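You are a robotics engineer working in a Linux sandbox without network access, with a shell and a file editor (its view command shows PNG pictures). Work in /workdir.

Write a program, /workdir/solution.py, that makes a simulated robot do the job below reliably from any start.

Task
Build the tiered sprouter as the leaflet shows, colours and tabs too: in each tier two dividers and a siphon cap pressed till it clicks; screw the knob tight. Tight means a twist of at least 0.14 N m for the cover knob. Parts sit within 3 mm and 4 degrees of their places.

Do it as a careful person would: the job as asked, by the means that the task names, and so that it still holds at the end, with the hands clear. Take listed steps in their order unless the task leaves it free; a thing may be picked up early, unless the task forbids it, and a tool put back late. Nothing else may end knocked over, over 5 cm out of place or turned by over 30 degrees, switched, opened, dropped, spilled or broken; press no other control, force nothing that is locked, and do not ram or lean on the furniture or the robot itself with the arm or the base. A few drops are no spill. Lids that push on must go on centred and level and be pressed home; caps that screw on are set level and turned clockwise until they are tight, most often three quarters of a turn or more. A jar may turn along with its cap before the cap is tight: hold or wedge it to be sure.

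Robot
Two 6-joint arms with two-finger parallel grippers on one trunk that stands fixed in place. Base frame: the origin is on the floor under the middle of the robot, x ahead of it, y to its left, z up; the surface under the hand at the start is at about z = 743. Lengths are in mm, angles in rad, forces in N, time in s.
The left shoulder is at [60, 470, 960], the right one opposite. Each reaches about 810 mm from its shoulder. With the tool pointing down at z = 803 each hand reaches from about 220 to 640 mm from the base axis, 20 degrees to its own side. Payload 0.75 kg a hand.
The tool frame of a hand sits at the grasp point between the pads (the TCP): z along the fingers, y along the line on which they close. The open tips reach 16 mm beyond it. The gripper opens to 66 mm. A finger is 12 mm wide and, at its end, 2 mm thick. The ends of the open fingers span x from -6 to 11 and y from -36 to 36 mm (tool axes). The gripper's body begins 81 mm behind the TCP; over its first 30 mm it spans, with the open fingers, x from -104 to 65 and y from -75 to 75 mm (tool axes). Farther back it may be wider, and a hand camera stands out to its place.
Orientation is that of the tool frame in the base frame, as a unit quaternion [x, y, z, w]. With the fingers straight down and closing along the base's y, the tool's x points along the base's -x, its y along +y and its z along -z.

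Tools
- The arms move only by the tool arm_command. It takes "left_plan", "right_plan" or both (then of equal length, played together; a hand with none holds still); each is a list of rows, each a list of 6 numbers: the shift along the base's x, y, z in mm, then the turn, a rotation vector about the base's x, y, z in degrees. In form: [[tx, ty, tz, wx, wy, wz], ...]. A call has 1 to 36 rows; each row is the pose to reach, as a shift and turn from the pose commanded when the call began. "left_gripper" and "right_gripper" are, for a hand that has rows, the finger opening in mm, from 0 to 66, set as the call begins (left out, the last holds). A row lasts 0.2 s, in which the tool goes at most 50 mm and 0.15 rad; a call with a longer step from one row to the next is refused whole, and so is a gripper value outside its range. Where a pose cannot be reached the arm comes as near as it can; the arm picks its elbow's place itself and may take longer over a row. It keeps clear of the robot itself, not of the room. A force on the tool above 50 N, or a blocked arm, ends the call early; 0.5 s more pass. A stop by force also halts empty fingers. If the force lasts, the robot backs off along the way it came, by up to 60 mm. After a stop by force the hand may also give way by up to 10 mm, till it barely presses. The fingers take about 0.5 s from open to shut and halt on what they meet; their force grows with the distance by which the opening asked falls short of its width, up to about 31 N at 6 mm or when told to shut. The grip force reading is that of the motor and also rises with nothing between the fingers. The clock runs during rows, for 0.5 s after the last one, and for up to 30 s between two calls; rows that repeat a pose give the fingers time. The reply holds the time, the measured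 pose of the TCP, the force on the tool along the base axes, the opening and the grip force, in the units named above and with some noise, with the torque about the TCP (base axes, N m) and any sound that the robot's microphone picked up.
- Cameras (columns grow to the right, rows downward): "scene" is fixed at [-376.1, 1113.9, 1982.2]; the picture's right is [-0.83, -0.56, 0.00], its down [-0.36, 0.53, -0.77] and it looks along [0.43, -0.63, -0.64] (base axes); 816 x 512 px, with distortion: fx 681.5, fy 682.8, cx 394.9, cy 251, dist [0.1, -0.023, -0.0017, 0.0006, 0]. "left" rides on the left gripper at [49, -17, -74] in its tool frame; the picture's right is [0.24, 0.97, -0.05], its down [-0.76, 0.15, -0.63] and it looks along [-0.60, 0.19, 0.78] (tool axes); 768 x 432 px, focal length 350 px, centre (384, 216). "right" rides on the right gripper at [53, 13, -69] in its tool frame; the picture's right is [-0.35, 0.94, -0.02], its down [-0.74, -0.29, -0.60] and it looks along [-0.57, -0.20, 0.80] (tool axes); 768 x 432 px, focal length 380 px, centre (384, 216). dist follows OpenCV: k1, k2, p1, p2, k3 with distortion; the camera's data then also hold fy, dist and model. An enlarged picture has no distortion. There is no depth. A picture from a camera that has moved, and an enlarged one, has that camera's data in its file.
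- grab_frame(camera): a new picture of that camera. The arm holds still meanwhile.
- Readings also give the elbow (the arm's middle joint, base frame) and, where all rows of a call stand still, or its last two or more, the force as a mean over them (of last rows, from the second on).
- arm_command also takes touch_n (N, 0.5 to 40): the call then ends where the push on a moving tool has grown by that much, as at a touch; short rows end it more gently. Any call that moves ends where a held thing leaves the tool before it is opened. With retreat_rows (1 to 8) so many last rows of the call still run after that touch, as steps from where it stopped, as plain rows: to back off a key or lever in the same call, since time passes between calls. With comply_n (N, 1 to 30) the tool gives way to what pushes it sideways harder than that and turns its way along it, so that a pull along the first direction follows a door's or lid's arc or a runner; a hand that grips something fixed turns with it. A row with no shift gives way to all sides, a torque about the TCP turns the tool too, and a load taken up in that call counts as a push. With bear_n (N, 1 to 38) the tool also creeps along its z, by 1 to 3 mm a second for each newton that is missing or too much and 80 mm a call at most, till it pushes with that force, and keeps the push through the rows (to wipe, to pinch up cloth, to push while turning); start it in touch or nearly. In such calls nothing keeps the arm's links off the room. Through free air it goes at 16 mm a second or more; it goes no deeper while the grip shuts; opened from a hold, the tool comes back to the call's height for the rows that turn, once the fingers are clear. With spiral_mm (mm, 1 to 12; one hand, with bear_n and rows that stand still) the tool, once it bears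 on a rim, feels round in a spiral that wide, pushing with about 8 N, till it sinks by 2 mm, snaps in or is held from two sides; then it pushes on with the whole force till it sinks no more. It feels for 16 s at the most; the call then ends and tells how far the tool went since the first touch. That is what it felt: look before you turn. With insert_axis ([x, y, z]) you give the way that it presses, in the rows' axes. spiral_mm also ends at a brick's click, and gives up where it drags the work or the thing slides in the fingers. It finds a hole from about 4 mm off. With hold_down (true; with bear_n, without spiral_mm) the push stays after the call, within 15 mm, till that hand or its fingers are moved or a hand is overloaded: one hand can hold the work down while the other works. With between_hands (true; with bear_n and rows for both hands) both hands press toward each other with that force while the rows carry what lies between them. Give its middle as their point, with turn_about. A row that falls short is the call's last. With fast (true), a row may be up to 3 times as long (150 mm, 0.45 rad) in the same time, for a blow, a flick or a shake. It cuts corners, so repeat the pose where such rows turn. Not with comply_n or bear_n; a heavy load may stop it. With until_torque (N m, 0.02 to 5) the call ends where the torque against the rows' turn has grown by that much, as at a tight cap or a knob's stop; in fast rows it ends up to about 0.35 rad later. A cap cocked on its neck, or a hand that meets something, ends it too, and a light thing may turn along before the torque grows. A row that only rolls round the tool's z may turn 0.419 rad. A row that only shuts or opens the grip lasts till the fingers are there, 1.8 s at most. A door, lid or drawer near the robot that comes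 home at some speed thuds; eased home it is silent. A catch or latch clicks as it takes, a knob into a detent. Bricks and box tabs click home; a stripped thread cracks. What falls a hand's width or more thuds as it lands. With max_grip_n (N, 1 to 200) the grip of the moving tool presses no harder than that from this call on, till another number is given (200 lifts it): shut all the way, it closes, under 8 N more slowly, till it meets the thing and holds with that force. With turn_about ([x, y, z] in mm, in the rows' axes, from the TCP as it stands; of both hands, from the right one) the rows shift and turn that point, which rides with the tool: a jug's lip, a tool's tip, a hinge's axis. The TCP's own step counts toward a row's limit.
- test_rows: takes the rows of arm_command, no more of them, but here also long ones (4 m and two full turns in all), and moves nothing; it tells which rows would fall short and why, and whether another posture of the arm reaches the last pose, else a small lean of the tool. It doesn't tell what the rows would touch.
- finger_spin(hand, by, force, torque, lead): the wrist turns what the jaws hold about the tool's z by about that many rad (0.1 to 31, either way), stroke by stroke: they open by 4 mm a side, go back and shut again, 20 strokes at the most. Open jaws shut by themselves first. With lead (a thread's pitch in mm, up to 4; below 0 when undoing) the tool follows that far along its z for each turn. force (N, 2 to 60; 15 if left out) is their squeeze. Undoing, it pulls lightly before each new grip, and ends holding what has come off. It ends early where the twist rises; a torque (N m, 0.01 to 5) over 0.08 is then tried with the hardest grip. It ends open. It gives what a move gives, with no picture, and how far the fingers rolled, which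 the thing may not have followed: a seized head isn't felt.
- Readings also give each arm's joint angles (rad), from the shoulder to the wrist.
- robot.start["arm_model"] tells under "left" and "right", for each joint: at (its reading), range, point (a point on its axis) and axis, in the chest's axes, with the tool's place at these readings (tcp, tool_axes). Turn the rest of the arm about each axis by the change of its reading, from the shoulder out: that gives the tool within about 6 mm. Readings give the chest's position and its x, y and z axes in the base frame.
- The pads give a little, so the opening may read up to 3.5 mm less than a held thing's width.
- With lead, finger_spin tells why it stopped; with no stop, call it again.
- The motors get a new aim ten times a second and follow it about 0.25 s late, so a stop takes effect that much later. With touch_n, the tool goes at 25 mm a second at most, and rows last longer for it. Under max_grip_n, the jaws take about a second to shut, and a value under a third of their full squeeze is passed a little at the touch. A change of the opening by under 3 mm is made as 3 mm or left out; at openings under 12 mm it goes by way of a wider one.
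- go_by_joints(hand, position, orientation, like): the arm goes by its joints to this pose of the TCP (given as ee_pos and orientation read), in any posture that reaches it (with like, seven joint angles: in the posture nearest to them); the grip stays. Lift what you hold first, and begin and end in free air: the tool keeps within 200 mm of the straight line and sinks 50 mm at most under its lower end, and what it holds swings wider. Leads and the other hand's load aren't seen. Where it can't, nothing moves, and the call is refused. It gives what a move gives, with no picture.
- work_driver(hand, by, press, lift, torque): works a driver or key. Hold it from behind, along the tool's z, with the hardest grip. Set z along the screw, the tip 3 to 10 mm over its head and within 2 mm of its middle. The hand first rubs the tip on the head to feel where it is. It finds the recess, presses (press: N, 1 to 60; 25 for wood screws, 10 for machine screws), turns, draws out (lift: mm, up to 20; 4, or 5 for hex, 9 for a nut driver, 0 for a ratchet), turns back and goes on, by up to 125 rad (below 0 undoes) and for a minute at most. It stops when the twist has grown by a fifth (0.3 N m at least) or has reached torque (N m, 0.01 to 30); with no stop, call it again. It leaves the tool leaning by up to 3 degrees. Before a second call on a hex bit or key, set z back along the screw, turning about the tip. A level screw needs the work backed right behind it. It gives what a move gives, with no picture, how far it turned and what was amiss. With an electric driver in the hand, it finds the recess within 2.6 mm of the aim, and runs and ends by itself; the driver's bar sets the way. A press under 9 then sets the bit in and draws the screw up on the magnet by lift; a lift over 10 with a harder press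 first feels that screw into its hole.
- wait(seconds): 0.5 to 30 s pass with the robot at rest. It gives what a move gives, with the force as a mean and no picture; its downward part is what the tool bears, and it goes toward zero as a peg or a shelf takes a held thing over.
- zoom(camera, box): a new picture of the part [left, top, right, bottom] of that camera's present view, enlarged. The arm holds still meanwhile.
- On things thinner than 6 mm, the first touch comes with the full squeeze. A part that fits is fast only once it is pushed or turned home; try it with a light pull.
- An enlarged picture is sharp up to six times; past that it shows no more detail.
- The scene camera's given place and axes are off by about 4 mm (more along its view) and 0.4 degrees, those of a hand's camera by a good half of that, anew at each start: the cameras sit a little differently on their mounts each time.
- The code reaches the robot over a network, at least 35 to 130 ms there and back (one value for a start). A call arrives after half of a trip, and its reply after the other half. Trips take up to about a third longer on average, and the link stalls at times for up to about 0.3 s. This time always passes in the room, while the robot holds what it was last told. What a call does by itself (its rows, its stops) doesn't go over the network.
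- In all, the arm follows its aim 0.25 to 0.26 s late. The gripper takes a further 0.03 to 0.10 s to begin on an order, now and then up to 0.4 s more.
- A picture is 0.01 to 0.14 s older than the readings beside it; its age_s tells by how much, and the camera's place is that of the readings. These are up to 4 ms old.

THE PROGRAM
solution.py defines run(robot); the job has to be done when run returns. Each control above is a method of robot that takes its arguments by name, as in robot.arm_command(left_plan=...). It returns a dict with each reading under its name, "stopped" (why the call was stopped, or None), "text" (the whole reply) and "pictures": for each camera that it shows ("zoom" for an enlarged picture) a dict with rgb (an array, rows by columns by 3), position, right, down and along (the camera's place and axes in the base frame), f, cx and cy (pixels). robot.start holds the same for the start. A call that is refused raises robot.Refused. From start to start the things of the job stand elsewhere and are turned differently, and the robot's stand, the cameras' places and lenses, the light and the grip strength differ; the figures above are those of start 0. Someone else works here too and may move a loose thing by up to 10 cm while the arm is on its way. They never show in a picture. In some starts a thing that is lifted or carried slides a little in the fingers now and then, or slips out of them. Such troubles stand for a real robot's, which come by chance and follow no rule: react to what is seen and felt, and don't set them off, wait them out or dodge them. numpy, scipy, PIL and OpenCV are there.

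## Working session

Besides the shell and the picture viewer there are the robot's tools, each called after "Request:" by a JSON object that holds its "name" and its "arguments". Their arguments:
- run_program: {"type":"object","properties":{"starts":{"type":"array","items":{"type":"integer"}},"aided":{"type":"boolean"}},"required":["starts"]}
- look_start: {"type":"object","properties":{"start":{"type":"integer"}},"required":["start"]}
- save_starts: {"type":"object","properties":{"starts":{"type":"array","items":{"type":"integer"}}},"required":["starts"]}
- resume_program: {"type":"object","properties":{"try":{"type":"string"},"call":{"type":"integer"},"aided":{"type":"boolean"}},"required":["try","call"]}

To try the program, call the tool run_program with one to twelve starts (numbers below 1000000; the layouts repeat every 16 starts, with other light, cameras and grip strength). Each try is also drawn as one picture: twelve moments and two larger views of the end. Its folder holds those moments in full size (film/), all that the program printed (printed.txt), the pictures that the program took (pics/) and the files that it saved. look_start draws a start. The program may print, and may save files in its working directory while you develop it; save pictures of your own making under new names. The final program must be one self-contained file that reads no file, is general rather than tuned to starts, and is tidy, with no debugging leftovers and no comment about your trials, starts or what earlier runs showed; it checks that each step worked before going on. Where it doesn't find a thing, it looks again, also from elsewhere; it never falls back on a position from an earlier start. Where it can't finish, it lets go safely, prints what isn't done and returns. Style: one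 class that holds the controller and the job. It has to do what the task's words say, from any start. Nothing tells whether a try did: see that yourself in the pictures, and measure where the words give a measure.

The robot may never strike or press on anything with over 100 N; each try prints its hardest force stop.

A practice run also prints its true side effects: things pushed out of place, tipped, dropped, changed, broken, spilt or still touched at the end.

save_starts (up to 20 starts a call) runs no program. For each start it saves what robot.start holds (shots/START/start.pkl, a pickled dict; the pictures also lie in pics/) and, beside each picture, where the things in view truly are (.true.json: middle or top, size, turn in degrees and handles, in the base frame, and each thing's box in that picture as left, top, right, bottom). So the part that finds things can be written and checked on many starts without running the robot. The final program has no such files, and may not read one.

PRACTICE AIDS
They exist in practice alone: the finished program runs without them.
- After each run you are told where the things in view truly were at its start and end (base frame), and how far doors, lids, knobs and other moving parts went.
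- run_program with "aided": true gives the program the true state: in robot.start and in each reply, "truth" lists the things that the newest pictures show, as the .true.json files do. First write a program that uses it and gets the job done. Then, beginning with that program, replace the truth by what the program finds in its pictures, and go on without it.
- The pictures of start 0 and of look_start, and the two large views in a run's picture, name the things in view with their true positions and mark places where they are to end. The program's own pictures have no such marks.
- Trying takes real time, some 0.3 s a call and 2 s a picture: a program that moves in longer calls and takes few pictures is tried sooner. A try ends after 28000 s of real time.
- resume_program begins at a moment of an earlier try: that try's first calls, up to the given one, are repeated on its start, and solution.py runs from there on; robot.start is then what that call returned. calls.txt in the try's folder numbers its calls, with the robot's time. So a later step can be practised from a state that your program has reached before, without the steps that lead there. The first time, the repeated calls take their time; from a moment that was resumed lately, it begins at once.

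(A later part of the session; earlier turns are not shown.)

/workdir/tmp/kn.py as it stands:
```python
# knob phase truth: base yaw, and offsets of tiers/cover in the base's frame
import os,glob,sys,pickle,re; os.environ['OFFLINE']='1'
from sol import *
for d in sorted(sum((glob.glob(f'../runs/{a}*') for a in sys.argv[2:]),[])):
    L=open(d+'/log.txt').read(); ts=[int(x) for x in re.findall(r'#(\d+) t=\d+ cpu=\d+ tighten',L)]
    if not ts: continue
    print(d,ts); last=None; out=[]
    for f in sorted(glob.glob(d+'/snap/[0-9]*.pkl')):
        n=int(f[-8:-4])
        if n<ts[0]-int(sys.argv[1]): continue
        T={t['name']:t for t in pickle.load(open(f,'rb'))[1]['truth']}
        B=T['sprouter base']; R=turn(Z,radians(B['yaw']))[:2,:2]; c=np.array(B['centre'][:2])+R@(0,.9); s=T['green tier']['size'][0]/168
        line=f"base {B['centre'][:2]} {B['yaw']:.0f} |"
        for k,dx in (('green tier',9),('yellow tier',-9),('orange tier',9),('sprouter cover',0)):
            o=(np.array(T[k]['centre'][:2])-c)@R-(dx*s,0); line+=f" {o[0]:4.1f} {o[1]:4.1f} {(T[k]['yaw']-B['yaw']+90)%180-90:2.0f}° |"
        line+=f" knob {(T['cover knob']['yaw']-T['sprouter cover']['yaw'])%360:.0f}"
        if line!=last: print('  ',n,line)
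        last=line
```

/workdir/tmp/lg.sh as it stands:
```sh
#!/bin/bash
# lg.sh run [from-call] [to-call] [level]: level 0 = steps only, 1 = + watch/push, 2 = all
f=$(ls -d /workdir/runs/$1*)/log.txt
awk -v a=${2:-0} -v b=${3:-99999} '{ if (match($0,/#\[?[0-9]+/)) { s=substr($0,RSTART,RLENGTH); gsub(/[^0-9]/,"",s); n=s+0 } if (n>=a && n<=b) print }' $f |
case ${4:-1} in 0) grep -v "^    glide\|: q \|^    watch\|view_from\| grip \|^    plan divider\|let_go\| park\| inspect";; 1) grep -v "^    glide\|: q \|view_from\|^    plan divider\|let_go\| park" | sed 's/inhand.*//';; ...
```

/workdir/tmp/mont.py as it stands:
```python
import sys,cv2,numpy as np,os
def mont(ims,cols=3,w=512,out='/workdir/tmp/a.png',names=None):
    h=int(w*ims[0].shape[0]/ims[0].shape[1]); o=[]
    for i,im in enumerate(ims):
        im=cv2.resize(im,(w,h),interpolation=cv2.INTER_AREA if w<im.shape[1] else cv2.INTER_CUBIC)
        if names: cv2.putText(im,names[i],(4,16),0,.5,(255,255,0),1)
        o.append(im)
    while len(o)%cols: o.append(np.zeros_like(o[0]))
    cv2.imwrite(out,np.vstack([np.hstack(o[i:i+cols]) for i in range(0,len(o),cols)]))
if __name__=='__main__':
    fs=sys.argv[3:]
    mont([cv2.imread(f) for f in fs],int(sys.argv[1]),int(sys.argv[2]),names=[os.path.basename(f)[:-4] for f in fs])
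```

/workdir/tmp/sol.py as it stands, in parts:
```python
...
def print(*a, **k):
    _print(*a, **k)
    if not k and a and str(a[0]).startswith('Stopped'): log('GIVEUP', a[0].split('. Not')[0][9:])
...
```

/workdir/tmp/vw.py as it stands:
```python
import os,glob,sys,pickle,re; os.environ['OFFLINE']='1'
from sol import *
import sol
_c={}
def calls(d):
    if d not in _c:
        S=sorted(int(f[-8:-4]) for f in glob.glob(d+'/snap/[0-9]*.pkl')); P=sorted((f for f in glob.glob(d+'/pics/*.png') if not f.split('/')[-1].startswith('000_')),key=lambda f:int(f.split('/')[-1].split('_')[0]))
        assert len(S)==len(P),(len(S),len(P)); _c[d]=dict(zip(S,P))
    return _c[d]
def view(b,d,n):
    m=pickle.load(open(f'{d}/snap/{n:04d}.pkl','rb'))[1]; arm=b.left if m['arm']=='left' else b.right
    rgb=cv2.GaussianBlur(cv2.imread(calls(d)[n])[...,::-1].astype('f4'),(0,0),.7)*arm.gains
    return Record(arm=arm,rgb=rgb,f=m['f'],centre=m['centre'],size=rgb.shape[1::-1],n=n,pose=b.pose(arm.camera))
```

Request:
{"name": "run_program", "arguments": {"starts": [65,66,67,68,69,70,71,72,73,74,75,76], "aided": true}}

```text
start 65: the program ran to its end; ended at 1420 s after 904 calls; force stops 0; side effects: none; picture: runs/048_start65/film.png
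truly, at the start (base frame, mm): sprouter base middle [415.0, -53.0, 753.0], turned 83.0 degrees; green tier middle [520.0, -262.0, 761.0], turned -85.0 degrees; bed divider middle [350.0, -413.0, 752.0], turned 71.0 degrees; bed divider middle [343.0, -463.0, 752.0], turned -95.0 degrees; yellow tier middle [370.0, -260.0, 761.0], turned 99.0 degrees; bed divider middle [350.0, -488.0, 752.0], turned 90.0 degrees; bed divider middle [493.0, -406.0, 752.0], turned 81.0 degrees; orange tier middle [365.0, 166.0, 760.0], turned 81.0 degrees; bed divider middle [526.0, -433.0, 752.0], turned 87.0 degrees; bed divider middle [523.0, -475.0, 752.0], turned 93.0 degrees; sprouter cover middle [507.0, 146.0, 755.0], turned -89.0 degrees; siphon cap middle [591.0, 253.0, 747.0], turned -144.0 degrees; siphon cap middle [563.0, 370.0, 739.0], turned -150.0 degrees; siphon cap middle [305.0, 371.0, 739.0], turned 170.0 degrees; cover knob middle [420.0, 372.0, 749.0], turned -33.0 degrees; divider board middle [428.0, -344.0, 741.0], turned -90.0 degrees
truly, at the end (base frame, mm): sprouter base middle [332.0, -21.0, 753.0], turned 165.0 degrees; green tier middle [322.0, -20.0, 791.0], turned 165.0 degrees; yellow tier middle [340.0, -25.0, 827.0], turned -16.0 degrees; orange tier middle [322.0, -19.0, 864.0], turned 164.0 degrees; sprouter cover middle [330.0, -23.0, 896.0], turned 164.0 degrees; cover knob middle [330.0, -23.0, 912.0], turned -26.0 degrees; divider board middle [428.0, -343.0, 741.0], turned -90.0 degrees; siphon board middle [449.0, 211.0, 735.0], turned -99.0 degrees
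The sprouter is built and its knob is tight.

start 66: the program ran to its end; ended at 1328 s after 860 calls; force stops 0; side effects: none; picture: runs/048_start66/film.png
truly, at the start (base frame, mm): sprouter base middle [470.0, -48.0, 771.0], turned -127.0 degrees; green tier middle [545.0, 202.0, 778.0], turned 89.0 degrees; bed divider middle [338.0, -382.0, 770.0], turned 85.0 degrees; bed divider middle [329.0, -436.0, 770.0], turned 83.0 degrees; yellow tier middle [389.0, 207.0, 778.0], turned 88.0 degrees; bed divider middle [333.0, -472.0, 770.0], turned -117.0 degrees; bed divider middle [466.0, -419.0, 770.0], turned 93.0 degrees; orange tier middle [491.0, -285.0, 779.0], turned 73.0 degrees; bed divider middle [479.0, -454.0, 770.0], turned 83.0 degrees; bed divider middle [464.0, -505.0, 770.0], turned 85.0 degrees; sprouter cover middle [336.0, -271.0, 774.0], turned 85.0 degrees; siphon cap middle [604.0, 308.0, 765.0], turned -30.0 degrees; siphon cap middle [591.0, 350.0, 765.0], turned -24.0 degrees; siphon cap middle [465.0, 399.0, 757.0], turned 115.0 degrees; cover knob middle [335.0, 407.0, 759.0], turned -142.0 degrees; divider board middle [417.0, -341.0, 759.0], turned -97.0 degrees
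truly, at the end (base frame, mm): sprouter base middle [341.0, -26.0, 771.0], turned 178.0 degrees; green tier middle [332.0, -26.0, 808.0], turned 178.0 degrees; yellow tier middle [351.0, -27.0, 844.0], turned -3.0 degrees; orange tier middle [332.0, -25.0, 880.0], turned 176.0 degrees; sprouter cover middle [341.0, -26.0, 911.0], turned 176.0 degrees; cover knob middle [341.0, -26.0, 927.0], turned 9.0 degrees; divider board middle [417.0, -341.0, 759.0], turned -97.0 degrees; siphon board middle [475.0, 222.0, 753.0], turned -86.0 degrees
The sprouter is built and its knob is tight.

start 67: the program ran to its end; ended at 1585 s after 1038 calls; force stops 0; side effects: none; picture: runs/048_start67/film.png
truly, at the start (base frame, mm): sprouter base middle [433.0, 11.0, 758.0], turned 65.0 degrees; green tier middle [473.0, -195.0, 765.0], turned 91.0 degrees; bed divider middle [503.0, -381.0, 757.0], turned 82.0 degrees; bed divider middle [508.0, -413.0, 757.0], turned 79.0 degrees; yellow tier middle [446.0, 348.0, 765.0], turned 10.0 degrees; bed divider middle [488.0, -462.0, 757.0], turned 85.0 degrees; bed divider middle [642.0, -361.0, 757.0], turned 94.0 degrees; orange tier middle [607.0, -191.0, 765.0], turned 85.0 degrees; bed divider middle [664.0, -382.0, 757.0], turned 95.0 degrees; bed divider middle [640.0, -454.0, 757.0], turned 88.0 degrees; sprouter cover middle [474.0, 196.0, 760.0], turned -162.0 degrees; siphon cap middle [563.0, 383.0, 744.0], turned 105.0 degrees; siphon cap middle [418.0, 448.0, 744.0], turned -130.0 degrees; siphon cap middle [318.0, 141.0, 752.0], turned 145.0 degrees; cover knob middle [242.0, 388.0, 749.0], turned 69.0 degrees; siphon board middle [395.0, 263.0, 740.0], turned 11.0 degrees
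truly, at the end (base frame, mm): sprouter base middle [361.0, 23.0, 758.0], turned 1.0 degrees; green tier middle [371.0, 23.0, 794.0], turned 1.0 degrees; yellow tier middle [352.0, 23.0, 830.0], turned -179.0 degrees; orange tier middle [372.0, 24.0, 866.0], turned 0.0 degrees; sprouter cover middle [362.0, 24.0, 897.0], turned -180.0 degrees; cover knob middle [362.0, 24.0, 912.0], turned 141.0 degrees; siphon board middle [396.0, 263.0, 740.0], turned 11.0 degrees; divider board middle [561.0, -298.0, 746.0], turned -86.0 degrees
The sprouter is built and its knob is tight.

start 68: the program ran to its end; ended at 1301 s after 892 calls; force stops 0; side effects: none; picture: runs/048_start68/film.png
truly, at the start (base frame, mm): sprouter base middle [423.0, -43.0, 761.0], turned 167.0 degrees; green tier middle [517.0, -303.0, 769.0], turned 79.0 degrees; bed divider middle [348.0, -400.0, 760.0], turned 88.0 degrees; bed divider middle [303.0, -442.0, 760.0], turned 75.0 degrees; yellow tier middle [359.0, -287.0, 769.0], turned 79.0 degrees; bed divider middle [290.0, -494.0, 760.0], turned 78.0 degrees; bed divider middle [479.0, -420.0, 760.0], turned -111.0 degrees; orange tier middle [410.0, 179.0, 768.0], turned 99.0 degrees; bed divider middle [477.0, -483.0, 760.0], turned -96.0 degrees; bed divider middle [442.0, -526.0, 760.0], turned 75.0 degrees; sprouter cover middle [559.0, 150.0, 764.0], turned 86.0 degrees; siphon cap middle [553.0, 273.0, 756.0], turned -117.0 degrees; siphon cap middle [347.0, 399.0, 748.0], turned 175.0 degrees; cover knob middle [416.0, 380.0, 751.0], turned 1.0 degrees; divider board middle [412.0, -362.0, 749.0], turned -105.0 degrees; yellow t-shirt middle [658.0, 840.0, 742.0], its own corners (two of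 the hem, then the upper outer ends) [[447.0, 1031.0, 741.0], [409.0, 701.0, 742.0], [744.0, 576.0, 742.0], [801.0, 1077.0, 742.0]], the middle of its top edge [860.0, 817.0, 741.0], 100% lying open
truly, at the end (base frame, mm): sprouter base middle [340.0, -23.0, 761.0], turned 166.0 degrees; green tier middle [330.0, -21.0, 798.0], turned 166.0 degrees; yellow tier middle [348.0, -25.0, 834.0], turned -14.0 degrees; orange tier middle [330.0, -20.0, 869.0], turned 165.0 degrees; sprouter cover middle [339.0, -24.0, 900.0], turned -15.0 degrees; cover knob middle [339.0, -24.0, 916.0], turned 2.0 degrees; divider board middle [412.0, -362.0, 749.0], turned -105.0 degrees; siphon board middle [494.0, 210.0, 743.0], turned -96.0 degrees
The sprouter is built and its knob is tight.

start 69: the program ran to its end; ended at 1395 s after 882 calls; force stops 0; side effects: none; picture: runs/048_start69/film.png
truly, at the start (base frame, mm): sprouter base middle [417.0, 42.0, 763.0], turned -160.0 degrees; green tier middle [525.0, -186.0, 770.0], turned 85.0 degrees; bed divider middle [358.0, -306.0, 762.0], turned 86.0 degrees; bed divider middle [383.0, -342.0, 762.0], turned 83.0 degrees; yellow tier middle [405.0, 244.0, 771.0], turned -103.0 degrees; bed divider middle [339.0, -386.0, 762.0], turned -116.0 degrees; bed divider middle [521.0, -325.0, 762.0], turned 86.0 degrees; orange tier middle [386.0, -204.0, 770.0], turned -100.0 degrees; bed divider middle [516.0, -382.0, 762.0], turned -117.0 degrees; bed divider middle [483.0, -427.0, 762.0], turned 83.0 degrees; sprouter cover middle [546.0, 252.0, 766.0], turned 72.0 degrees; siphon cap middle [656.0, 403.0, 750.0], turned 12.0 degrees; siphon cap middle [657.0, 447.0, 750.0], turned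 -161.0 degrees; siphon cap middle [388.0, 375.0, 758.0], turned -83.0 degrees; cover knob middle [363.0, 449.0, 760.0], turned 88.0 degrees; divider board middle [449.0, -266.0, 751.0], turned -100.0 degrees
truly, at the end (base frame, mm): sprouter base middle [370.0, 44.0, 763.0], turned 164.0 degrees; green tier middle [361.0, 46.0, 799.0], turned 164.0 degrees; yellow tier middle [378.0, 41.0, 834.0], turned -17.0 degrees; orange tier middle [361.0, 46.0, 869.0], turned 162.0 degrees; sprouter cover middle [370.0, 43.0, 900.0], turned -18.0 degrees; cover knob middle [370.0, 43.0, 915.0], turned 5.0 degrees; siphon board middle [473.0, 308.0, 746.0], turned -91.0 degrees; divider board middle [449.0, -266.0, 751.0], turned -100.0 degrees
The sprouter is built and its knob is tight.

start 70: the program ran to its end; ended at 1461 s after 980 calls; force stops 0; side effects: none; picture: runs/048_start70/film.png
truly, at the start (base frame, mm): sprouter base middle [445.0, -31.0, 763.0], turned -75.0 degrees; green tier middle [582.0, -211.0, 771.0], turned 104.0 degrees; bed divider middle [427.0, -395.0, 762.0], turned 116.0 degrees; bed divider middle [447.0, -422.0, 762.0], turned 99.0 degrees; yellow tier middle [333.0, 130.0, 770.0], turned -67.0 degrees; bed divider middle [438.0, -465.0, 762.0], turned -60.0 degrees; bed divider middle [606.0, -340.0, 762.0], turned -67.0 degrees; orange tier middle [466.0, 209.0, 770.0], turned 114.0 degrees; bed divider middle [601.0, -399.0, 762.0], turned 99.0 degrees; bed divider middle [623.0, -426.0, 762.0], turned 100.0 degrees; sprouter cover middle [433.0, -246.0, 766.0], turned 90.0 degrees; siphon cap middle [464.0, 350.0, 757.0], turned -88.0 degrees; siphon cap middle [459.0, 415.0, 757.0], turned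 -12.0 degrees; siphon cap middle [301.0, 397.0, 749.0], turned -22.0 degrees; cover knob middle [330.0, 362.0, 759.0], turned -147.0 degrees; divider board middle [508.0, -304.0, 751.0], turned -81.0 degrees
truly, at the end (base frame, mm): sprouter base middle [348.0, -31.0, 763.0], turned -167.0 degrees; green tier middle [339.0, -34.0, 801.0], turned -167.0 degrees; yellow tier middle [358.0, -30.0, 838.0], turned 12.0 degrees; orange tier middle [339.0, -34.0, 874.0], turned -169.0 degrees; sprouter cover middle [349.0, -32.0, 906.0], turned -169.0 degrees; cover knob middle [349.0, -32.0, 922.0], turned 73.0 degrees; siphon board middle [385.0, 261.0, 745.0], turned -75.0 degrees; divider board middle [508.0, -304.0, 751.0], turned -81.0 degrees
The sprouter is built and its knob is tight.

start 71: the program ran to its end; ended at 1340 s after 907 calls; force stops 0; side effects: none; picture: runs/048_start71/film.png
truly, at the start (base frame, mm): sprouter base middle [520.0, -28.0, 764.0], turned 52.0 degrees; green tier middle [540.0, -303.0, 771.0], turned -90.0 degrees; bed divider middle [365.0, -421.0, 763.0], turned 101.0 degrees; bed divider middle [371.0, -464.0, 763.0], turned 97.0 degrees; yellow tier middle [377.0, -291.0, 771.0], turned 82.0 degrees; bed divider middle [371.0, -499.0, 763.0], turned 97.0 degrees; bed divider middle [529.0, -409.0, 763.0], turned 93.0 degrees; orange tier middle [626.0, 177.0, 772.0], turned 93.0 degrees; bed divider middle [544.0, -455.0, 763.0], turned 86.0 degrees; bed divider middle [524.0, -500.0, 763.0], turned -73.0 degrees; sprouter cover middle [476.0, 174.0, 767.0], turned -80.0 degrees; siphon cap middle [718.0, 301.0, 751.0], turned 46.0 degrees; siphon cap middle [611.0, 362.0, 760.0],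 turned -66.0 degrees; siphon cap middle [447.0, 307.0, 760.0], turned -99.0 degrees; cover knob middle [400.0, 420.0, 753.0], turned 76.0 degrees; divider board middle [462.0, -359.0, 753.0], turned -94.0 degrees
truly, at the end (base frame, mm): sprouter base middle [389.0, -45.0, 764.0], turned 91.0 degrees; green tier middle [389.0, -36.0, 800.0], turned 91.0 degrees; yellow tier middle [389.0, -55.0, 834.0], turned -90.0 degrees; orange tier middle [390.0, -36.0, 868.0], turned 90.0 degrees; sprouter cover middle [389.0, -46.0, 898.0], turned -90.0 degrees; cover knob middle [389.0, -46.0, 913.0], turned -88.0 degrees; divider board middle [462.0, -359.0, 753.0], turned -94.0 degrees; siphon board middle [541.0, 239.0, 747.0], turned -90.0 degrees
The sprouter is built and its knob is tight.

start 72: the program ran to its end; ended at 1306 s after 895 calls; force stops 0; side effects: none; picture: runs/048_start72/film.png
truly, at the start (base frame, mm): sprouter base middle [509.0, 31.0, 763.0], turned 21.0 degrees; green tier middle [526.0, 322.0, 770.0], turned 98.0 degrees; bed divider middle [373.0, -322.0, 762.0], turned 94.0 degrees; bed divider middle [376.0, -358.0, 762.0], turned 109.0 degrees; yellow tier middle [516.0, -154.0, 771.0], turned 97.0 degrees; bed divider middle [366.0, -392.0, 762.0], turned 99.0 degrees; bed divider middle [495.0, -319.0, 762.0], turned -74.0 degrees; orange tier middle [362.0, -185.0, 771.0], turned 92.0 degrees; bed divider middle [510.0, -356.0, 762.0], turned 116.0 degrees; bed divider middle [513.0, -380.0, 762.0], turned 121.0 degrees; sprouter cover middle [393.0, 288.0, 765.0], turned 99.0 degrees; siphon cap middle [606.0, 294.0, 758.0], turned -28.0 degrees; siphon cap middle [616.0, 489.0, 750.0],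 turned -48.0 degrees; siphon cap middle [313.0, 307.0, 758.0], turned 77.0 degrees; cover knob middle [314.0, 396.0, 759.0], turned 161.0 degrees; divider board middle [442.0, -249.0, 751.0], turned -86.0 degrees
truly, at the end (base frame, mm): sprouter base middle [373.0, 51.0, 763.0], turned -31.0 degrees; green tier middle [382.0, 47.0, 800.0], turned -31.0 degrees; yellow tier middle [366.0, 58.0, 835.0], turned 149.0 degrees; orange tier middle [382.0, 49.0, 870.0], turned -31.0 degrees; sprouter cover middle [375.0, 54.0, 901.0], turned 149.0 degrees; cover knob middle [375.0, 54.0, 916.0], turned 82.0 degrees; siphon board middle [447.0, 348.0, 745.0], turned -83.0 degrees; divider board middle [442.0, -249.0, 751.0], turned -86.0 degrees
The sprouter is built and its knob is tight.

start 73: the program ran to its end; ended at 1335 s after 873 calls; force stops 0; side effects: none; picture: runs/048_start73/film.png
truly, at the start (base frame, mm): sprouter base middle [386.0, 9.0, 762.0], turned 64.0 degrees; green tier middle [491.0, 258.0, 769.0], turned 108.0 degrees; bed divider middle [411.0, -346.0, 761.0], turned 98.0 degrees; bed divider middle [430.0, -373.0, 761.0], turned 108.0 degrees; yellow tier middle [402.0, -201.0, 769.0], turned 101.0 degrees; bed divider middle [405.0, -419.0, 761.0], turned -58.0 degrees; bed divider middle [549.0, -302.0, 761.0], turned 88.0 degrees; orange tier middle [342.0, 240.0, 769.0], turned -81.0 degrees; bed divider middle [562.0, -347.0, 761.0], turned 92.0 degrees; bed divider middle [555.0, -387.0, 761.0], turned -92.0 degrees; sprouter cover middle [533.0, -167.0, 765.0], turned 97.0 degrees; siphon cap middle [587.0, 399.0, 749.0], turned -65.0 degrees; siphon cap middle [500.0, 407.0, 756.0], turned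 -51.0 degrees; siphon cap middle [290.0, 344.0, 756.0], turned -80.0 degrees; cover knob middle [310.0, 389.0, 758.0], turned -14.0 degrees; divider board middle [476.0, -269.0, 750.0], turned -82.0 degrees
truly, at the end (base frame, mm): sprouter base middle [349.0, 24.0, 762.0], turned -15.0 degrees; green tier middle [358.0, 23.0, 798.0], turned -16.0 degrees; yellow tier middle [340.0, 28.0, 833.0], turned 164.0 degrees; orange tier middle [357.0, 24.0, 869.0], turned -16.0 degrees; sprouter cover middle [348.0, 27.0, 899.0], turned 164.0 degrees; cover knob middle [348.0, 27.0, 915.0], turned -179.0 degrees; siphon board middle [423.0, 289.0, 744.0], turned -85.0 degrees; divider board middle [476.0, -269.0, 750.0], turned -82.0 degrees
The sprouter is built and its knob is tight.

start 74: the program ran to its end; ended at 1294 s after 842 calls; force stops 0; side effects: none; picture: runs/048_start74/film.png
truly, at the start (base frame, mm): sprouter base middle [360.0, -60.0, 763.0], turned -111.0 degrees; green tier middle [413.0, 170.0, 769.0], turned -99.0 degrees; bed divider middle [303.0, -415.0, 762.0], turned 84.0 degrees; bed divider middle [299.0, -451.0, 762.0], turned 84.0 degrees; yellow tier middle [549.0, 137.0, 769.0], turned -104.0 degrees; bed divider middle [299.0, -492.0, 762.0], turned 66.0 degrees; bed divider middle [472.0, -419.0, 762.0], turned 86.0 degrees; orange tier middle [454.0, -289.0, 770.0], turned -102.0 degrees; bed divider middle [467.0, -459.0, 762.0], turned 88.0 degrees; bed divider middle [433.0, -483.0, 762.0], turned 81.0 degrees; sprouter cover middle [316.0, -280.0, 765.0], turned 84.0 degrees; siphon cap middle [668.0, 230.0, 749.0], turned -24.0 degrees; siphon cap middle [590.0, 326.0, 757.0], turned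 -75.0 degrees; siphon cap middle [412.0, 349.0, 757.0], turned -152.0 degrees; cover knob middle [384.0, 337.0, 759.0], turned -55.0 degrees; divider board middle [384.0, -355.0, 751.0], turned -96.0 degrees
truly, at the end (base frame, mm): sprouter base middle [346.0, -23.0, 763.0], turned -107.0 degrees; green tier middle [345.0, -33.0, 799.0], turned -107.0 degrees; yellow tier middle [350.0, -15.0, 834.0], turned 72.0 degrees; orange tier middle [344.0, -33.0, 869.0], turned -109.0 degrees; sprouter cover middle [347.0, -24.0, 900.0], turned 71.0 degrees; cover knob middle [347.0, -24.0, 915.0], turned -46.0 degrees; divider board middle [384.0, -355.0, 751.0], turned -96.0 degrees; siphon board middle [491.0, 208.0, 745.0], turned -100.0 degrees
The sprouter is built and its knob is tight.

start 75: the program ran to its end; ended at 845 s after 489 calls; force stops 0; side effects: none; picture: runs/048_start75/film.png
truly, at the start (base frame, mm): sprouter base middle [401.0, 53.0, 765.0], turned 72.0 degrees; green tier middle [484.0, 267.0, 773.0], turned -90.0 degrees; bed divider middle [334.0, -354.0, 764.0], turned 78.0 degrees; bed divider middle [357.0, -405.0, 764.0], turned -110.0 degrees; yellow tier middle [501.0, -263.0, 772.0], turned -81.0 degrees; bed divider middle [357.0, -438.0, 764.0], turned 89.0 degrees; bed divider middle [497.0, -372.0, 764.0], turned 103.0 degrees; orange tier middle [373.0, -263.0, 772.0], turned -83.0 degrees; bed divider middle [475.0, -417.0, 764.0], turned 108.0 degrees; bed divider middle [516.0, -433.0, 764.0], turned 96.0 degrees; sprouter cover middle [345.0, 266.0, 768.0], turned 89.0 degrees; siphon cap middle [609.0, 308.0, 753.0], turned -32.0 degrees; siphon cap middle [485.0, 447.0, 761.0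], turned -102.0 degrees; siphon cap middle [353.0, 424.0, 761.0], turned -85.0 degrees; cover knob middle [292.0, 391.0, 763.0], turned 69.0 degrees; divider board middle [428.0, -309.0, 754.0], turned -91.0 degrees
truly, at the end (base frame, mm): sprouter base middle [345.0, 40.0, 765.0], turned 150.0 degrees; green tier middle [337.0, 43.0, 799.0], turned 150.0 degrees; bed divider middle [334.0, -354.0, 764.0], turned 78.0 degrees; bed divider middle [365.0, 28.0, 799.0], turned -30.0 degrees; yellow tier middle [501.0, -263.0, 772.0], turned -81.0 degrees; bed divider middle [325.0, 50.0, 799.0], turned 150.0 degrees; bed divider middle [497.0, -372.0, 764.0], turned 103.0 degrees; orange tier middle [373.0, -263.0, 772.0], turned -83.0 degrees; bed divider middle [475.0, -417.0, 764.0], turned 108.0 degrees; bed divider middle [516.0, -433.0, 764.0], turned 96.0 degrees; sprouter cover middle [346.0, 266.0, 768.0], turned 89.0 degrees; siphon cap middle [609.0, 308.0, 753.0], turned -32.0 degrees; siphon cap middle [303.0, 63.0, 799.0], turned 65.0 degrees; cover knob middle [293.0, 391.0, 763.0], turned 69.0 degrees; siphon board middle [412.0, 328.0, 749.0], turned -89.0 degrees; divider board middle [428.0, -309.0, 754.0], turned -91.0 degrees
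Stopped: the tier could not be fitted. Not fitted: yellow tier, orange tier, cover, divider 1, divider 2, divider 3, divider 6, siphon cap 1, siphon cap 3, knob.

start 76: the program ran to its end; ended at 1267 s after 824 calls; force stops 0; side effects: none; picture: runs/048_start76/film.png
truly, at the start (base frame, mm): sprouter base middle [478.0, 6.0, 753.0], turned 100.0 degrees; green tier middle [414.0, -240.0, 760.0], turned 100.0 degrees; bed divider middle [428.0, -355.0, 752.0], turned 91.0 degrees; bed divider middle [438.0, -376.0, 752.0], turned 94.0 degrees; yellow tier middle [553.0, 231.0, 760.0], turned -99.0 degrees; bed divider middle [419.0, -423.0, 752.0], turned 111.0 degrees; bed divider middle [560.0, -330.0, 752.0], turned 53.0 degrees; orange tier middle [577.0, -219.0, 760.0], turned -87.0 degrees; bed divider middle [568.0, -387.0, 752.0], turned 91.0 degrees; bed divider middle [576.0, -421.0, 752.0], turned 105.0 degrees; sprouter cover middle [401.0, 249.0, 756.0], turned 83.0 degrees; siphon cap middle [612.0, 341.0, 749.0], turned -109.0 degrees; siphon cap middle [549.0, 397.0, 749.0], turned 47.0 degrees; siphon cap middle [442.0, 343.0, 749.0], turned 142.0 degrees; cover knob middle [371.0, 358.0, 750.0], turned -126.0 degrees; divider board middle [497.0, -291.0, 742.0], turned -89.0 degrees
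truly, at the end (base frame, mm): sprouter base middle [400.0, 58.0, 753.0], turned 166.0 degrees; green tier middle [392.0, 59.0, 787.0], turned 166.0 degrees; yellow tier middle [409.0, 55.0, 820.0], turned -15.0 degrees; orange tier middle [392.0, 59.0, 853.0], turned 165.0 degrees; sprouter cover middle [401.0, 57.0, 881.0], turned -16.0 degrees; cover knob middle [401.0, 57.0, 896.0], turned 103.0 degrees; siphon board middle [486.0, 283.0, 737.0], turned -96.0 degrees; divider board middle [497.0, -291.0, 742.0], turned -89.0 degrees
The sprouter is built and its knob is tight.
```

```bash
cd /workdir; python3 tmp/su.py 048 | cut -c1-480; cd tmp; for n in 65 70 72 73; do python3 kn.py $n 048 | tail -3; done
```

```text
048/65 42 BpsL? |82 Tp:.~ |118 Dp:.~:. |162 Dp:.:. |203 Crpsrpsp:.~ |280 Tp:. |312 Dp:.~:. |351 Dp:.:. |389 Crpsrpsp:. |452 Tp:. |481 Dp:.:.~ |519 Dp:.~:. |561 Crpsrpsp:. |624 Vp:.~ |662 Kp:.kooooooot END 904 1419.6
048/66 46 BpsL? |86 Tp:.~~ |123 Dp:.:. |162 Dp:.:. |200 CrpL?rpsp:.~ |261 Tp:.~ |302 Dp:.:. |343 Dp:.:. |384 Crpsrpsp:.~~ |451 Tp:. |482 Dp:.~:. |525 Dp:.:. |564 Crpsrpsp!:. |630 Vp:.~ |658 Kp:.kooooooot END 860 1327.5
048/67 60 Bp!!!s |94 Tp:.~~.~~.~~.~~.~~.~ |199 Dp:.~:. |242 Dp:.:.~ |281 Crpsp:.~ |338 Tp:.~ |376 Dp:.:.~ |421 Dp:.:. |462 CrpL?rpsrpsp:.P# |545 Tp!L?p:. |590 Dp:.~:. |635 Dp:.~:. |675 Crpsrpsp:.~ |742 Vp:. |774 Krpsp:.kooooooooot END 1038 1585.2
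048/68 78 Bps |111 TpL?p:. |153 Dp:.~:. |192 Dp:.:. |233 Crpsp:.~ |288 Tp:.~ |321 Dp:.~:. |365 Dp:.:. |409 CrpL?rpsp:. |458 Tp:.~ |493 Dp:.:.~ |533 Dp:.:. |574 Crpsrpsp:.~ |640 Vp:. |671 Kp:.kooooooot END 892 1300.6
048/69 56 Bps |87 Tp:.~ |123 Dp:.~:.~ |171 Dp:.~:.~ |210 Crpsp:. |265 Tp:. |297 Dp:.:. |337 Dp:.:. |382 Crpsp:.~ |436 Tp:. |469 DpsXp:.:. |537 Dp:.~:.~ |579 Crpsrpsp:. |642 Vp:. |671 Kp:.kooooooooot END 882 1394.9
048/70 48 Bps! |78 Tp:. |108 Dp:.:.~ |147 Dp:.:. |184 Crpsp:.~ |241 TpL?p:. |280 Dp:.:. |316 Dp:.:. |352 Crpsrpsp:.~P |439 TpL?p:. |488 Dp:.:. |530 Dp:.:. |567 CrpsL?rpsrpsp:.~ |660 Vp#!LX?p:. |708 Kp:.k.k.k.k.kooooooot END 980 1460.6
048/71 60 Bps |93 Tp:. |124 Dp:.:. |161 Dp:.:.~ |202 Crpsp:.P# |276 Tp:.~ |312 Dp:.:. |357 Dp:.~:.~ |408 Crpsrpsp:.~ |477 Tp:. |513 Dp:.:.~ |555 Dp:.:.~ |596 Crpsrpsp!:. |658 Vp:. |686 Kp:.kooooooot END 907 1339.6
048/72 52 Bps |85 Tp:.~ |115 Dp:.~:.~ |158 Dp:.~:. |198 Crpsrpsp:. |271 Tp:.~ |307 Dp:.:. |344 Dp:.:. |383 Crpsrpsp:.~ |443 Tp!:. |472 Drpsp:.:.~ |526 Drpsp:.:.~ |580 Crpsrpsp!:. |642 Vp:. |671 Kp:.kooooooot END 895 1306.4
048/73 42 Bps |72 Tp:.~ |108 Dp:.~:.~ |149 Dp:.:. |195 Crpsp:.~ |249 Tp:. |280 Dp:.:. |322 Dp:.:.~ |361 Crpsrpsp:. |421 Tp:.~ |455 Dp:.:. |493 Dp:.~:. |538 Crpsrpsp!:. |601 Vp:.~ |638 Kp:.k.koooooooot END 873 1334.9
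048/74 56 Bps |86 Tp:. |117 Dp:.:. |155 Dp:.:. |194 CrpL?rpsp:. |261 Tp:. |289 Dp:.:. |326 Dp:.:. |367 Crpsrpsp:. |429 Tp:. |460 Dp:.~:. |497 Dp:.:. |538 Crpsrpsp:. |609 Vp:.~ |643 Kp:.kooooooot END 842 1294.1
048/75 48 BpL?ps |85 Tp:.~ |120 Dp:.:. |158 Dp:.:. |197 Crpsp:. |254 TpL?Lr?Lr?Lr?Lr?Lr?Lr?Lr?Lr?Lr?Lr?Lr?Lr?Lr GIVEUP the tier could not be fitted END 489 845.3
048/76 42 Bp!!!s |75 Tp:. |109 Dp:.:. |147 Dp:.~:.~ |186 Crpsp:. |236 Tp:. |267 Dp:.~:. |315 Dp:.~:.~ |363 Crpsp:.~ |411 Tp:. |446 Dp:.:. |487 Dp:.:. |532 Crpsrpsp:. |599 Vp:. |632 Kp:.k.koooooot END 824 1267.2
   742 base [400.0, 58.0] 166 | -0.7  0.1  0° | -0.7 -0.2 -1° | -1.7 -0.2 -1° | -2.2 -0.4 -1° | knob 6
   775 base [400.0, 58.0] 166 | -0.7  0.1  0° | -0.7 -0.2 -1° | -1.7 -0.2 -1° | -1.2 -0.2 -1° | knob 64
   817 base [400.0, 58.0] 166 | -0.7  0.1  0° | -0.7 -0.2 -1° | -0.7  0.1 -1° | -1.2 -0.2 -2° | knob 119
   741 base [400.0, 58.0] 166 | -0.7  0.1  0° | -0.7 -0.2 -1° | -1.7 -0.2 -1° | -2.2 -0.4 -1° | knob 6
   775 base [400.0, 58.0] 166 | -0.7  0.1  0° | -0.7 -0.2 -1° | -1.7 -0.2 -1° | -1.2 -0.2 -1° | knob 64
   817 base [400.0, 58.0] 166 | -0.7  0.1  0° | -0.7 -0.2 -1° | -0.7  0.1 -1° | -1.2 -0.2 -2° | knob 119
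   741 base [400.0, 58.0] 166 | -0.7  0.1  0° | -0.7 -0.2 -1° | -1.7 -0.2 -1° | -2.2 -0.4 -1° | knob 6
   775 base [400.0, 58.0] 166 | -0.7  0.1  0° | -0.7 -0.2 -1° | -1.7 -0.2 -1° | -1.2 -0.2 -1° | knob 64
   817 base [400.0, 58.0] 166 | -0.7  0.1  0° | -0.7 -0.2 -1° | -0.7  0.1 -1° | -1.2 -0.2 -2° | knob 119
   741 base [400.0, 58.0] 166 | -0.7  0.1  0° | -0.7 -0.2 -1° | -1.7 -0.2 -1° | -2.2 -0.4 -1° | knob 6
   775 base [400.0, 58.0] 166 | -0.7  0.1  0° | -0.7 -0.2 -1° | -1.7 -0.2 -1° | -1.2 -0.2 -1° | knob 64
   817 base [400.0, 58.0] 166 | -0.7  0.1  0° | -0.7 -0.2 -1° | -0.7  0.1 -1° | -1.2 -0.2 -2° | knob 119
```

```bash
cd /workdir && cat tmp/kn.py; W=170 tmp/lg.sh 048_start75 254 285 2 | grep -v glide | head -50; cd tmp; python3 - <<'E'
from vw import *
c=calls('../runs/048_start75'); ns=[n for n in c if 256<n<280]; print(ns)
os.system('cd ..; python3 tmp/mont.py 3 512 '+' '.join(c[n][3:] for n in ns[:9]))
E
```

```text
# knob phase truth: base yaw, and offsets of tiers/cover in the base's frame
import os,glob,sys,pickle,re; os.environ['OFFLINE']='1'
from sol import *
for d in sorted(sum((glob.glob(f'../runs/{a}*') for a in sys.argv[2:]),[])):
    L=open(d+'/log.txt').read(); ts=[int(x) for x in re.findall(r'#(\d+) t=\d+ cpu=\d+ tighten',L)]
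    if not ts: continue
    print(d,ts); last=None; out=[]
    for f in sorted(glob.glob(d+'/snap/[0-9]*.pkl')):
        n=int(f[-8:-4])
        if n<ts[0]-int(sys.argv[1]): continue
        T={t['name']:t for t in pickle.load(open(f,'rb'))[1]['truth']}
        B=T['sprouter base']; R=turn(Z,radians(B['yaw']))[:2,:2]; c=np.array(B['centre'][:2])+R@(0,.9); s=T['green tier']['size'][0]/168
        line=f"base {B['centre'][:2]} {B['yaw']:.0f} |"
        for k,dx in (('green tier',9),('yellow tier',-9),('orange tier',9),('sprouter cover',0)):
            o=(np.array(T[k]['centre'][:2])-c)@R-(dx*s,0); line+=f" {o[0]:4.1f} {o[1]:4.1f} {(T[k]['yaw']-B['yaw']+90)%180-90:2.0f}° |"
        line+=f" knob {(T['cover knob']['yaw']-T['sprouter cover']['yaw'])%360:.0f}"
        if line!=last: print('  ',n,line)
        last=line
#254 t=432 add ['yellow tier'] green tier [0.0, 0.0, 34.0]
    plan yellow tier: right cost 2.4 tilts 8 8 w 2.3 goal [342.  37. 810.] lean 0 yaw -31 cpu 0.0
#254 t=432 view_from left [341.95, 37.15, 805.78] 310 40 -0.99 .
#255 t=436 pick .
  #[257] r yellow tier: q 0.50 sc 0.57 sh 0.41 su 1 at [ 498. -267.  769.] err [-2.8 -4.3 -3.5] yaw 0.2 tilt 0.0/0
#257 t=439 lose yellow tier
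  #257 pick FAILED
#257 t=439 search ['yellow tier'] .
#257 t=439 view_from right [496.8, -258.3, 749.77] 330 68
  #[259] r yellow tier: q 0.98 sc 0.73 sh 1.00 su 2 at [ 499. -267.  765.] err [-1.5 -4.1 -7.4] yaw -0.2 tilt 3.1/0
#259 t=442 inspect yellow tier
#259 t=442 view_from right [498.17, -258.5, 764.49] 260 62 0.45
  #[261] r yellow tier: q 0.57 sc 0.50 sh 0.91 su 3 at [ 499. -267.  765.] err [-1.7 -4.  -7. ] yaw -0.4 tilt 2.2/0
#261 t=446 view_from right [498.17, -258.5, 764.49] 260 62 1.35
  #[263] r yellow tier: q 0.38 sc 0.38 sh 1.00 su 4 at [ 499. -265.  765.] err [-2.3 -2.4 -7.4] yaw 0.2 tilt 2.2/0
#263 t=449 view_from right [498.17, -258.5, 764.49] 260 62 -0.45
  #[265] r yellow tier: q 0.71 sc 0.68 sh 0.82 su 2 at [ 500. -268.  764.] err [-1.2 -5.  -7.5] yaw -0.1 tilt 2.7/0
#265 t=453 view_from left [498.46, -259.46, 764.42] 260 62 -1.03
  #[267] l yellow tier: q 0.65 sc 0.60 sh 0.99 su 20 at [ 499. -268.  766.] err [-2.3 -4.7 -6.4] yaw 0.1 tilt 1.4/0
#267 t=457 view_from right [497.32, -259.13, 765.58] 260 62 2.25
  #[269] r yellow tier: q 0.87 sc 0.73 sh 0.95 su 2 at [ 498. -267.  765.] err [-2.7 -4.  -6.7] yaw 0.1 tilt 1.4/0
#269 t=462 view_from left [496.91, -258.41, 765.39] 260 62 -0.13
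  #[271] l yellow tier: q 0.76 sc 0.65 sh 0.99 su 6 at [ 498. -267.  765.] err [-3.  -3.8 -6.5] yaw 0.1 tilt 1.1/0
#271 t=464 lose yellow tier
  #271 inspect FAILED
#271 t=464 restage []
#271 t=464 search ['yellow tier'] .
#271 t=464 view_from right [496.62, -258.26, 749.73] 330 68
  #[273] r orange tier: q 0.93 sc 0.70 sh 0.61 su 2 at [ 370. -265.  769.] err [-2.8 -2.5 -2.9] yaw -0.3 tilt 0.1/0
  #[273] r base: q 0.00 sc 0.24 sh 0.53 su 4 at [342.  39. 762.] err [-3.5 -1.3 -2.8] yaw -0.8 tilt 0.5/0
#273 t=466 view_from right [540.0, -220.0, 749.83] 330 68
#275 t=470 view_from right [450.0, -300.0, 749.83] 330 68
  #[277] r orange tier: q 0.85 sc 0.66 sh 0.57 su 0 at [ 370. -265.  769.] err [-2.8 -2.4 -2.9] yaw -0.3 tilt 0.1/0
  #[277] r base: q 0.00 sc 0.19 sh 0.54 su 3 at [341.  39. 762.] err [-3.8 -1.5 -2.7] yaw -0.8 tilt 0.5/0
  #[277] r yellow tier: q 0.97 sc 0.79 sh 0.77 su 1 at [ 498. -267.  768.] err [-3.  -3.8 -3.8] yaw 0.2 tilt 0.6/0
#277 t=473 inspect yellow tier
#277 t=473 view_from right [496.6, -258.23, 768.13] 260 62 0.45
  #[279] r yellow tier: q 0.56 sc 0.64 sh 0.88 su 1 at [ 498. -267.  768.] err [-3.  -3.7 -3.7] yaw 0.1 tilt 0.2/0
#279 t=477 view_from right [496.6, -258.23, 768.13] 260 62 1.35
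  #[281] r yellow tier: q 0.65 sc 0.60 sh 1.00 su 8 at [ 498. -266.  767.] err [-3.  -3.2 -5.5] yaw 0.1 tilt 1.8/0
#281 t=480 view_from right [496.67, -257.61, 766.55] 260 62 -0.45
  #[283] r yellow tier: q 0.66 sc 0.63 sh 0.81 su 7 at [ 498. -266.  766.] err [-3.  -3.2 -5.6] yaw 0.1 tilt 1.1/0
#283 t=484 view_from left [496.64, -257.66, 766.39] 260 62 -1.03
  #[285] l yellow tier: q 0.67 sc 0.69 sh 1.00 su 8 at [ 498. -266.  766.] err [-3.1 -3.  -5.6] yaw 0.0 tilt 0.6/0
#285 t=487 view_from right [496.54, -257.43, 766.44] 260 62 2.25
[257, 259, 261, 263, 265, 267, 269, 271, 273, 275, 277, 279]
```

View /workdir/tmp/a.png

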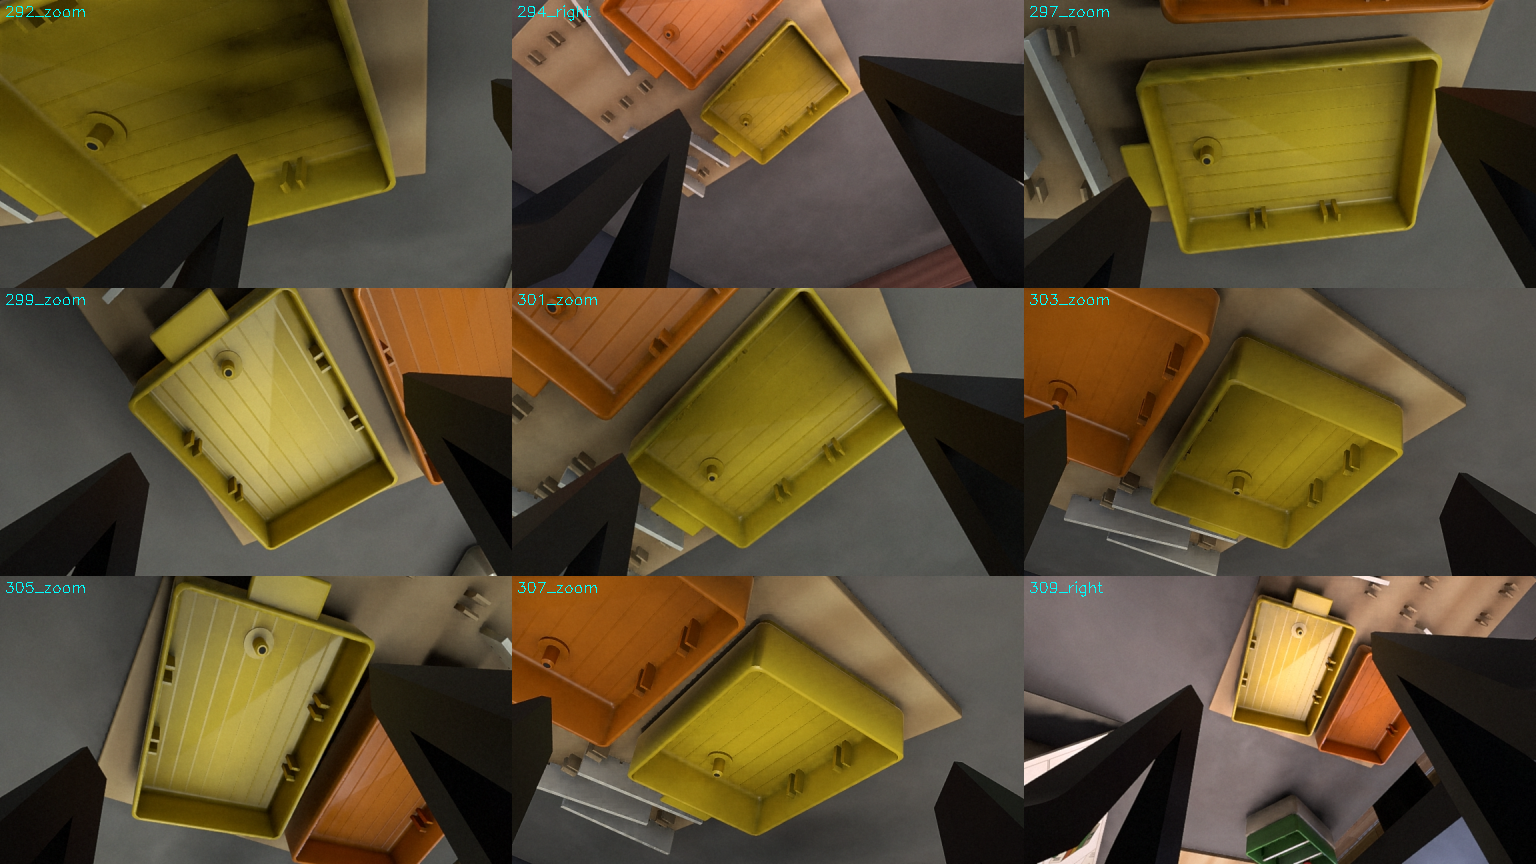

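```bash
cd /workdir; grep -n "HUES" -A6 dev/p1.py | head -120
```

```text
346:HUES = {'green': (105, 22, .3), 'yellow': (46, 12, .52), 'orange': (22, 11, .52), 'red': (-3, 15, .5),
347-        'dark green': (115, 50, .14), 'greenish': (108, 63, .14)}
348-
349-
350-def tone_measures(rgb, tone):
351-    """For each pixel: how surely it has the tone (0 to 1), and a value that drops where the tone ends."""
352-    hue, saturation, value = np.moveaxis(cv2.cvtColor(np.ascontiguousarray(rgb, 'f4'), cv2.COLOR_RGB2HSV), -1, 0)
--
362:    middle, width, least = HUES[tone]
363-    off = abs((hue - middle + 180) % 360 - 180)
364-    level = saturation * value / (value + 10) * ramp(off, width + 14, width - 6)
365-    if tone == 'greenish':
366-        level += np.log(rgb + 4) @ (-.8, .8, -.3)
367-    return ramp(off, width + 3, width - 3) * ramp(saturation, least - .08, least + .08) * ramp(value, 12, 30), level
368-
```

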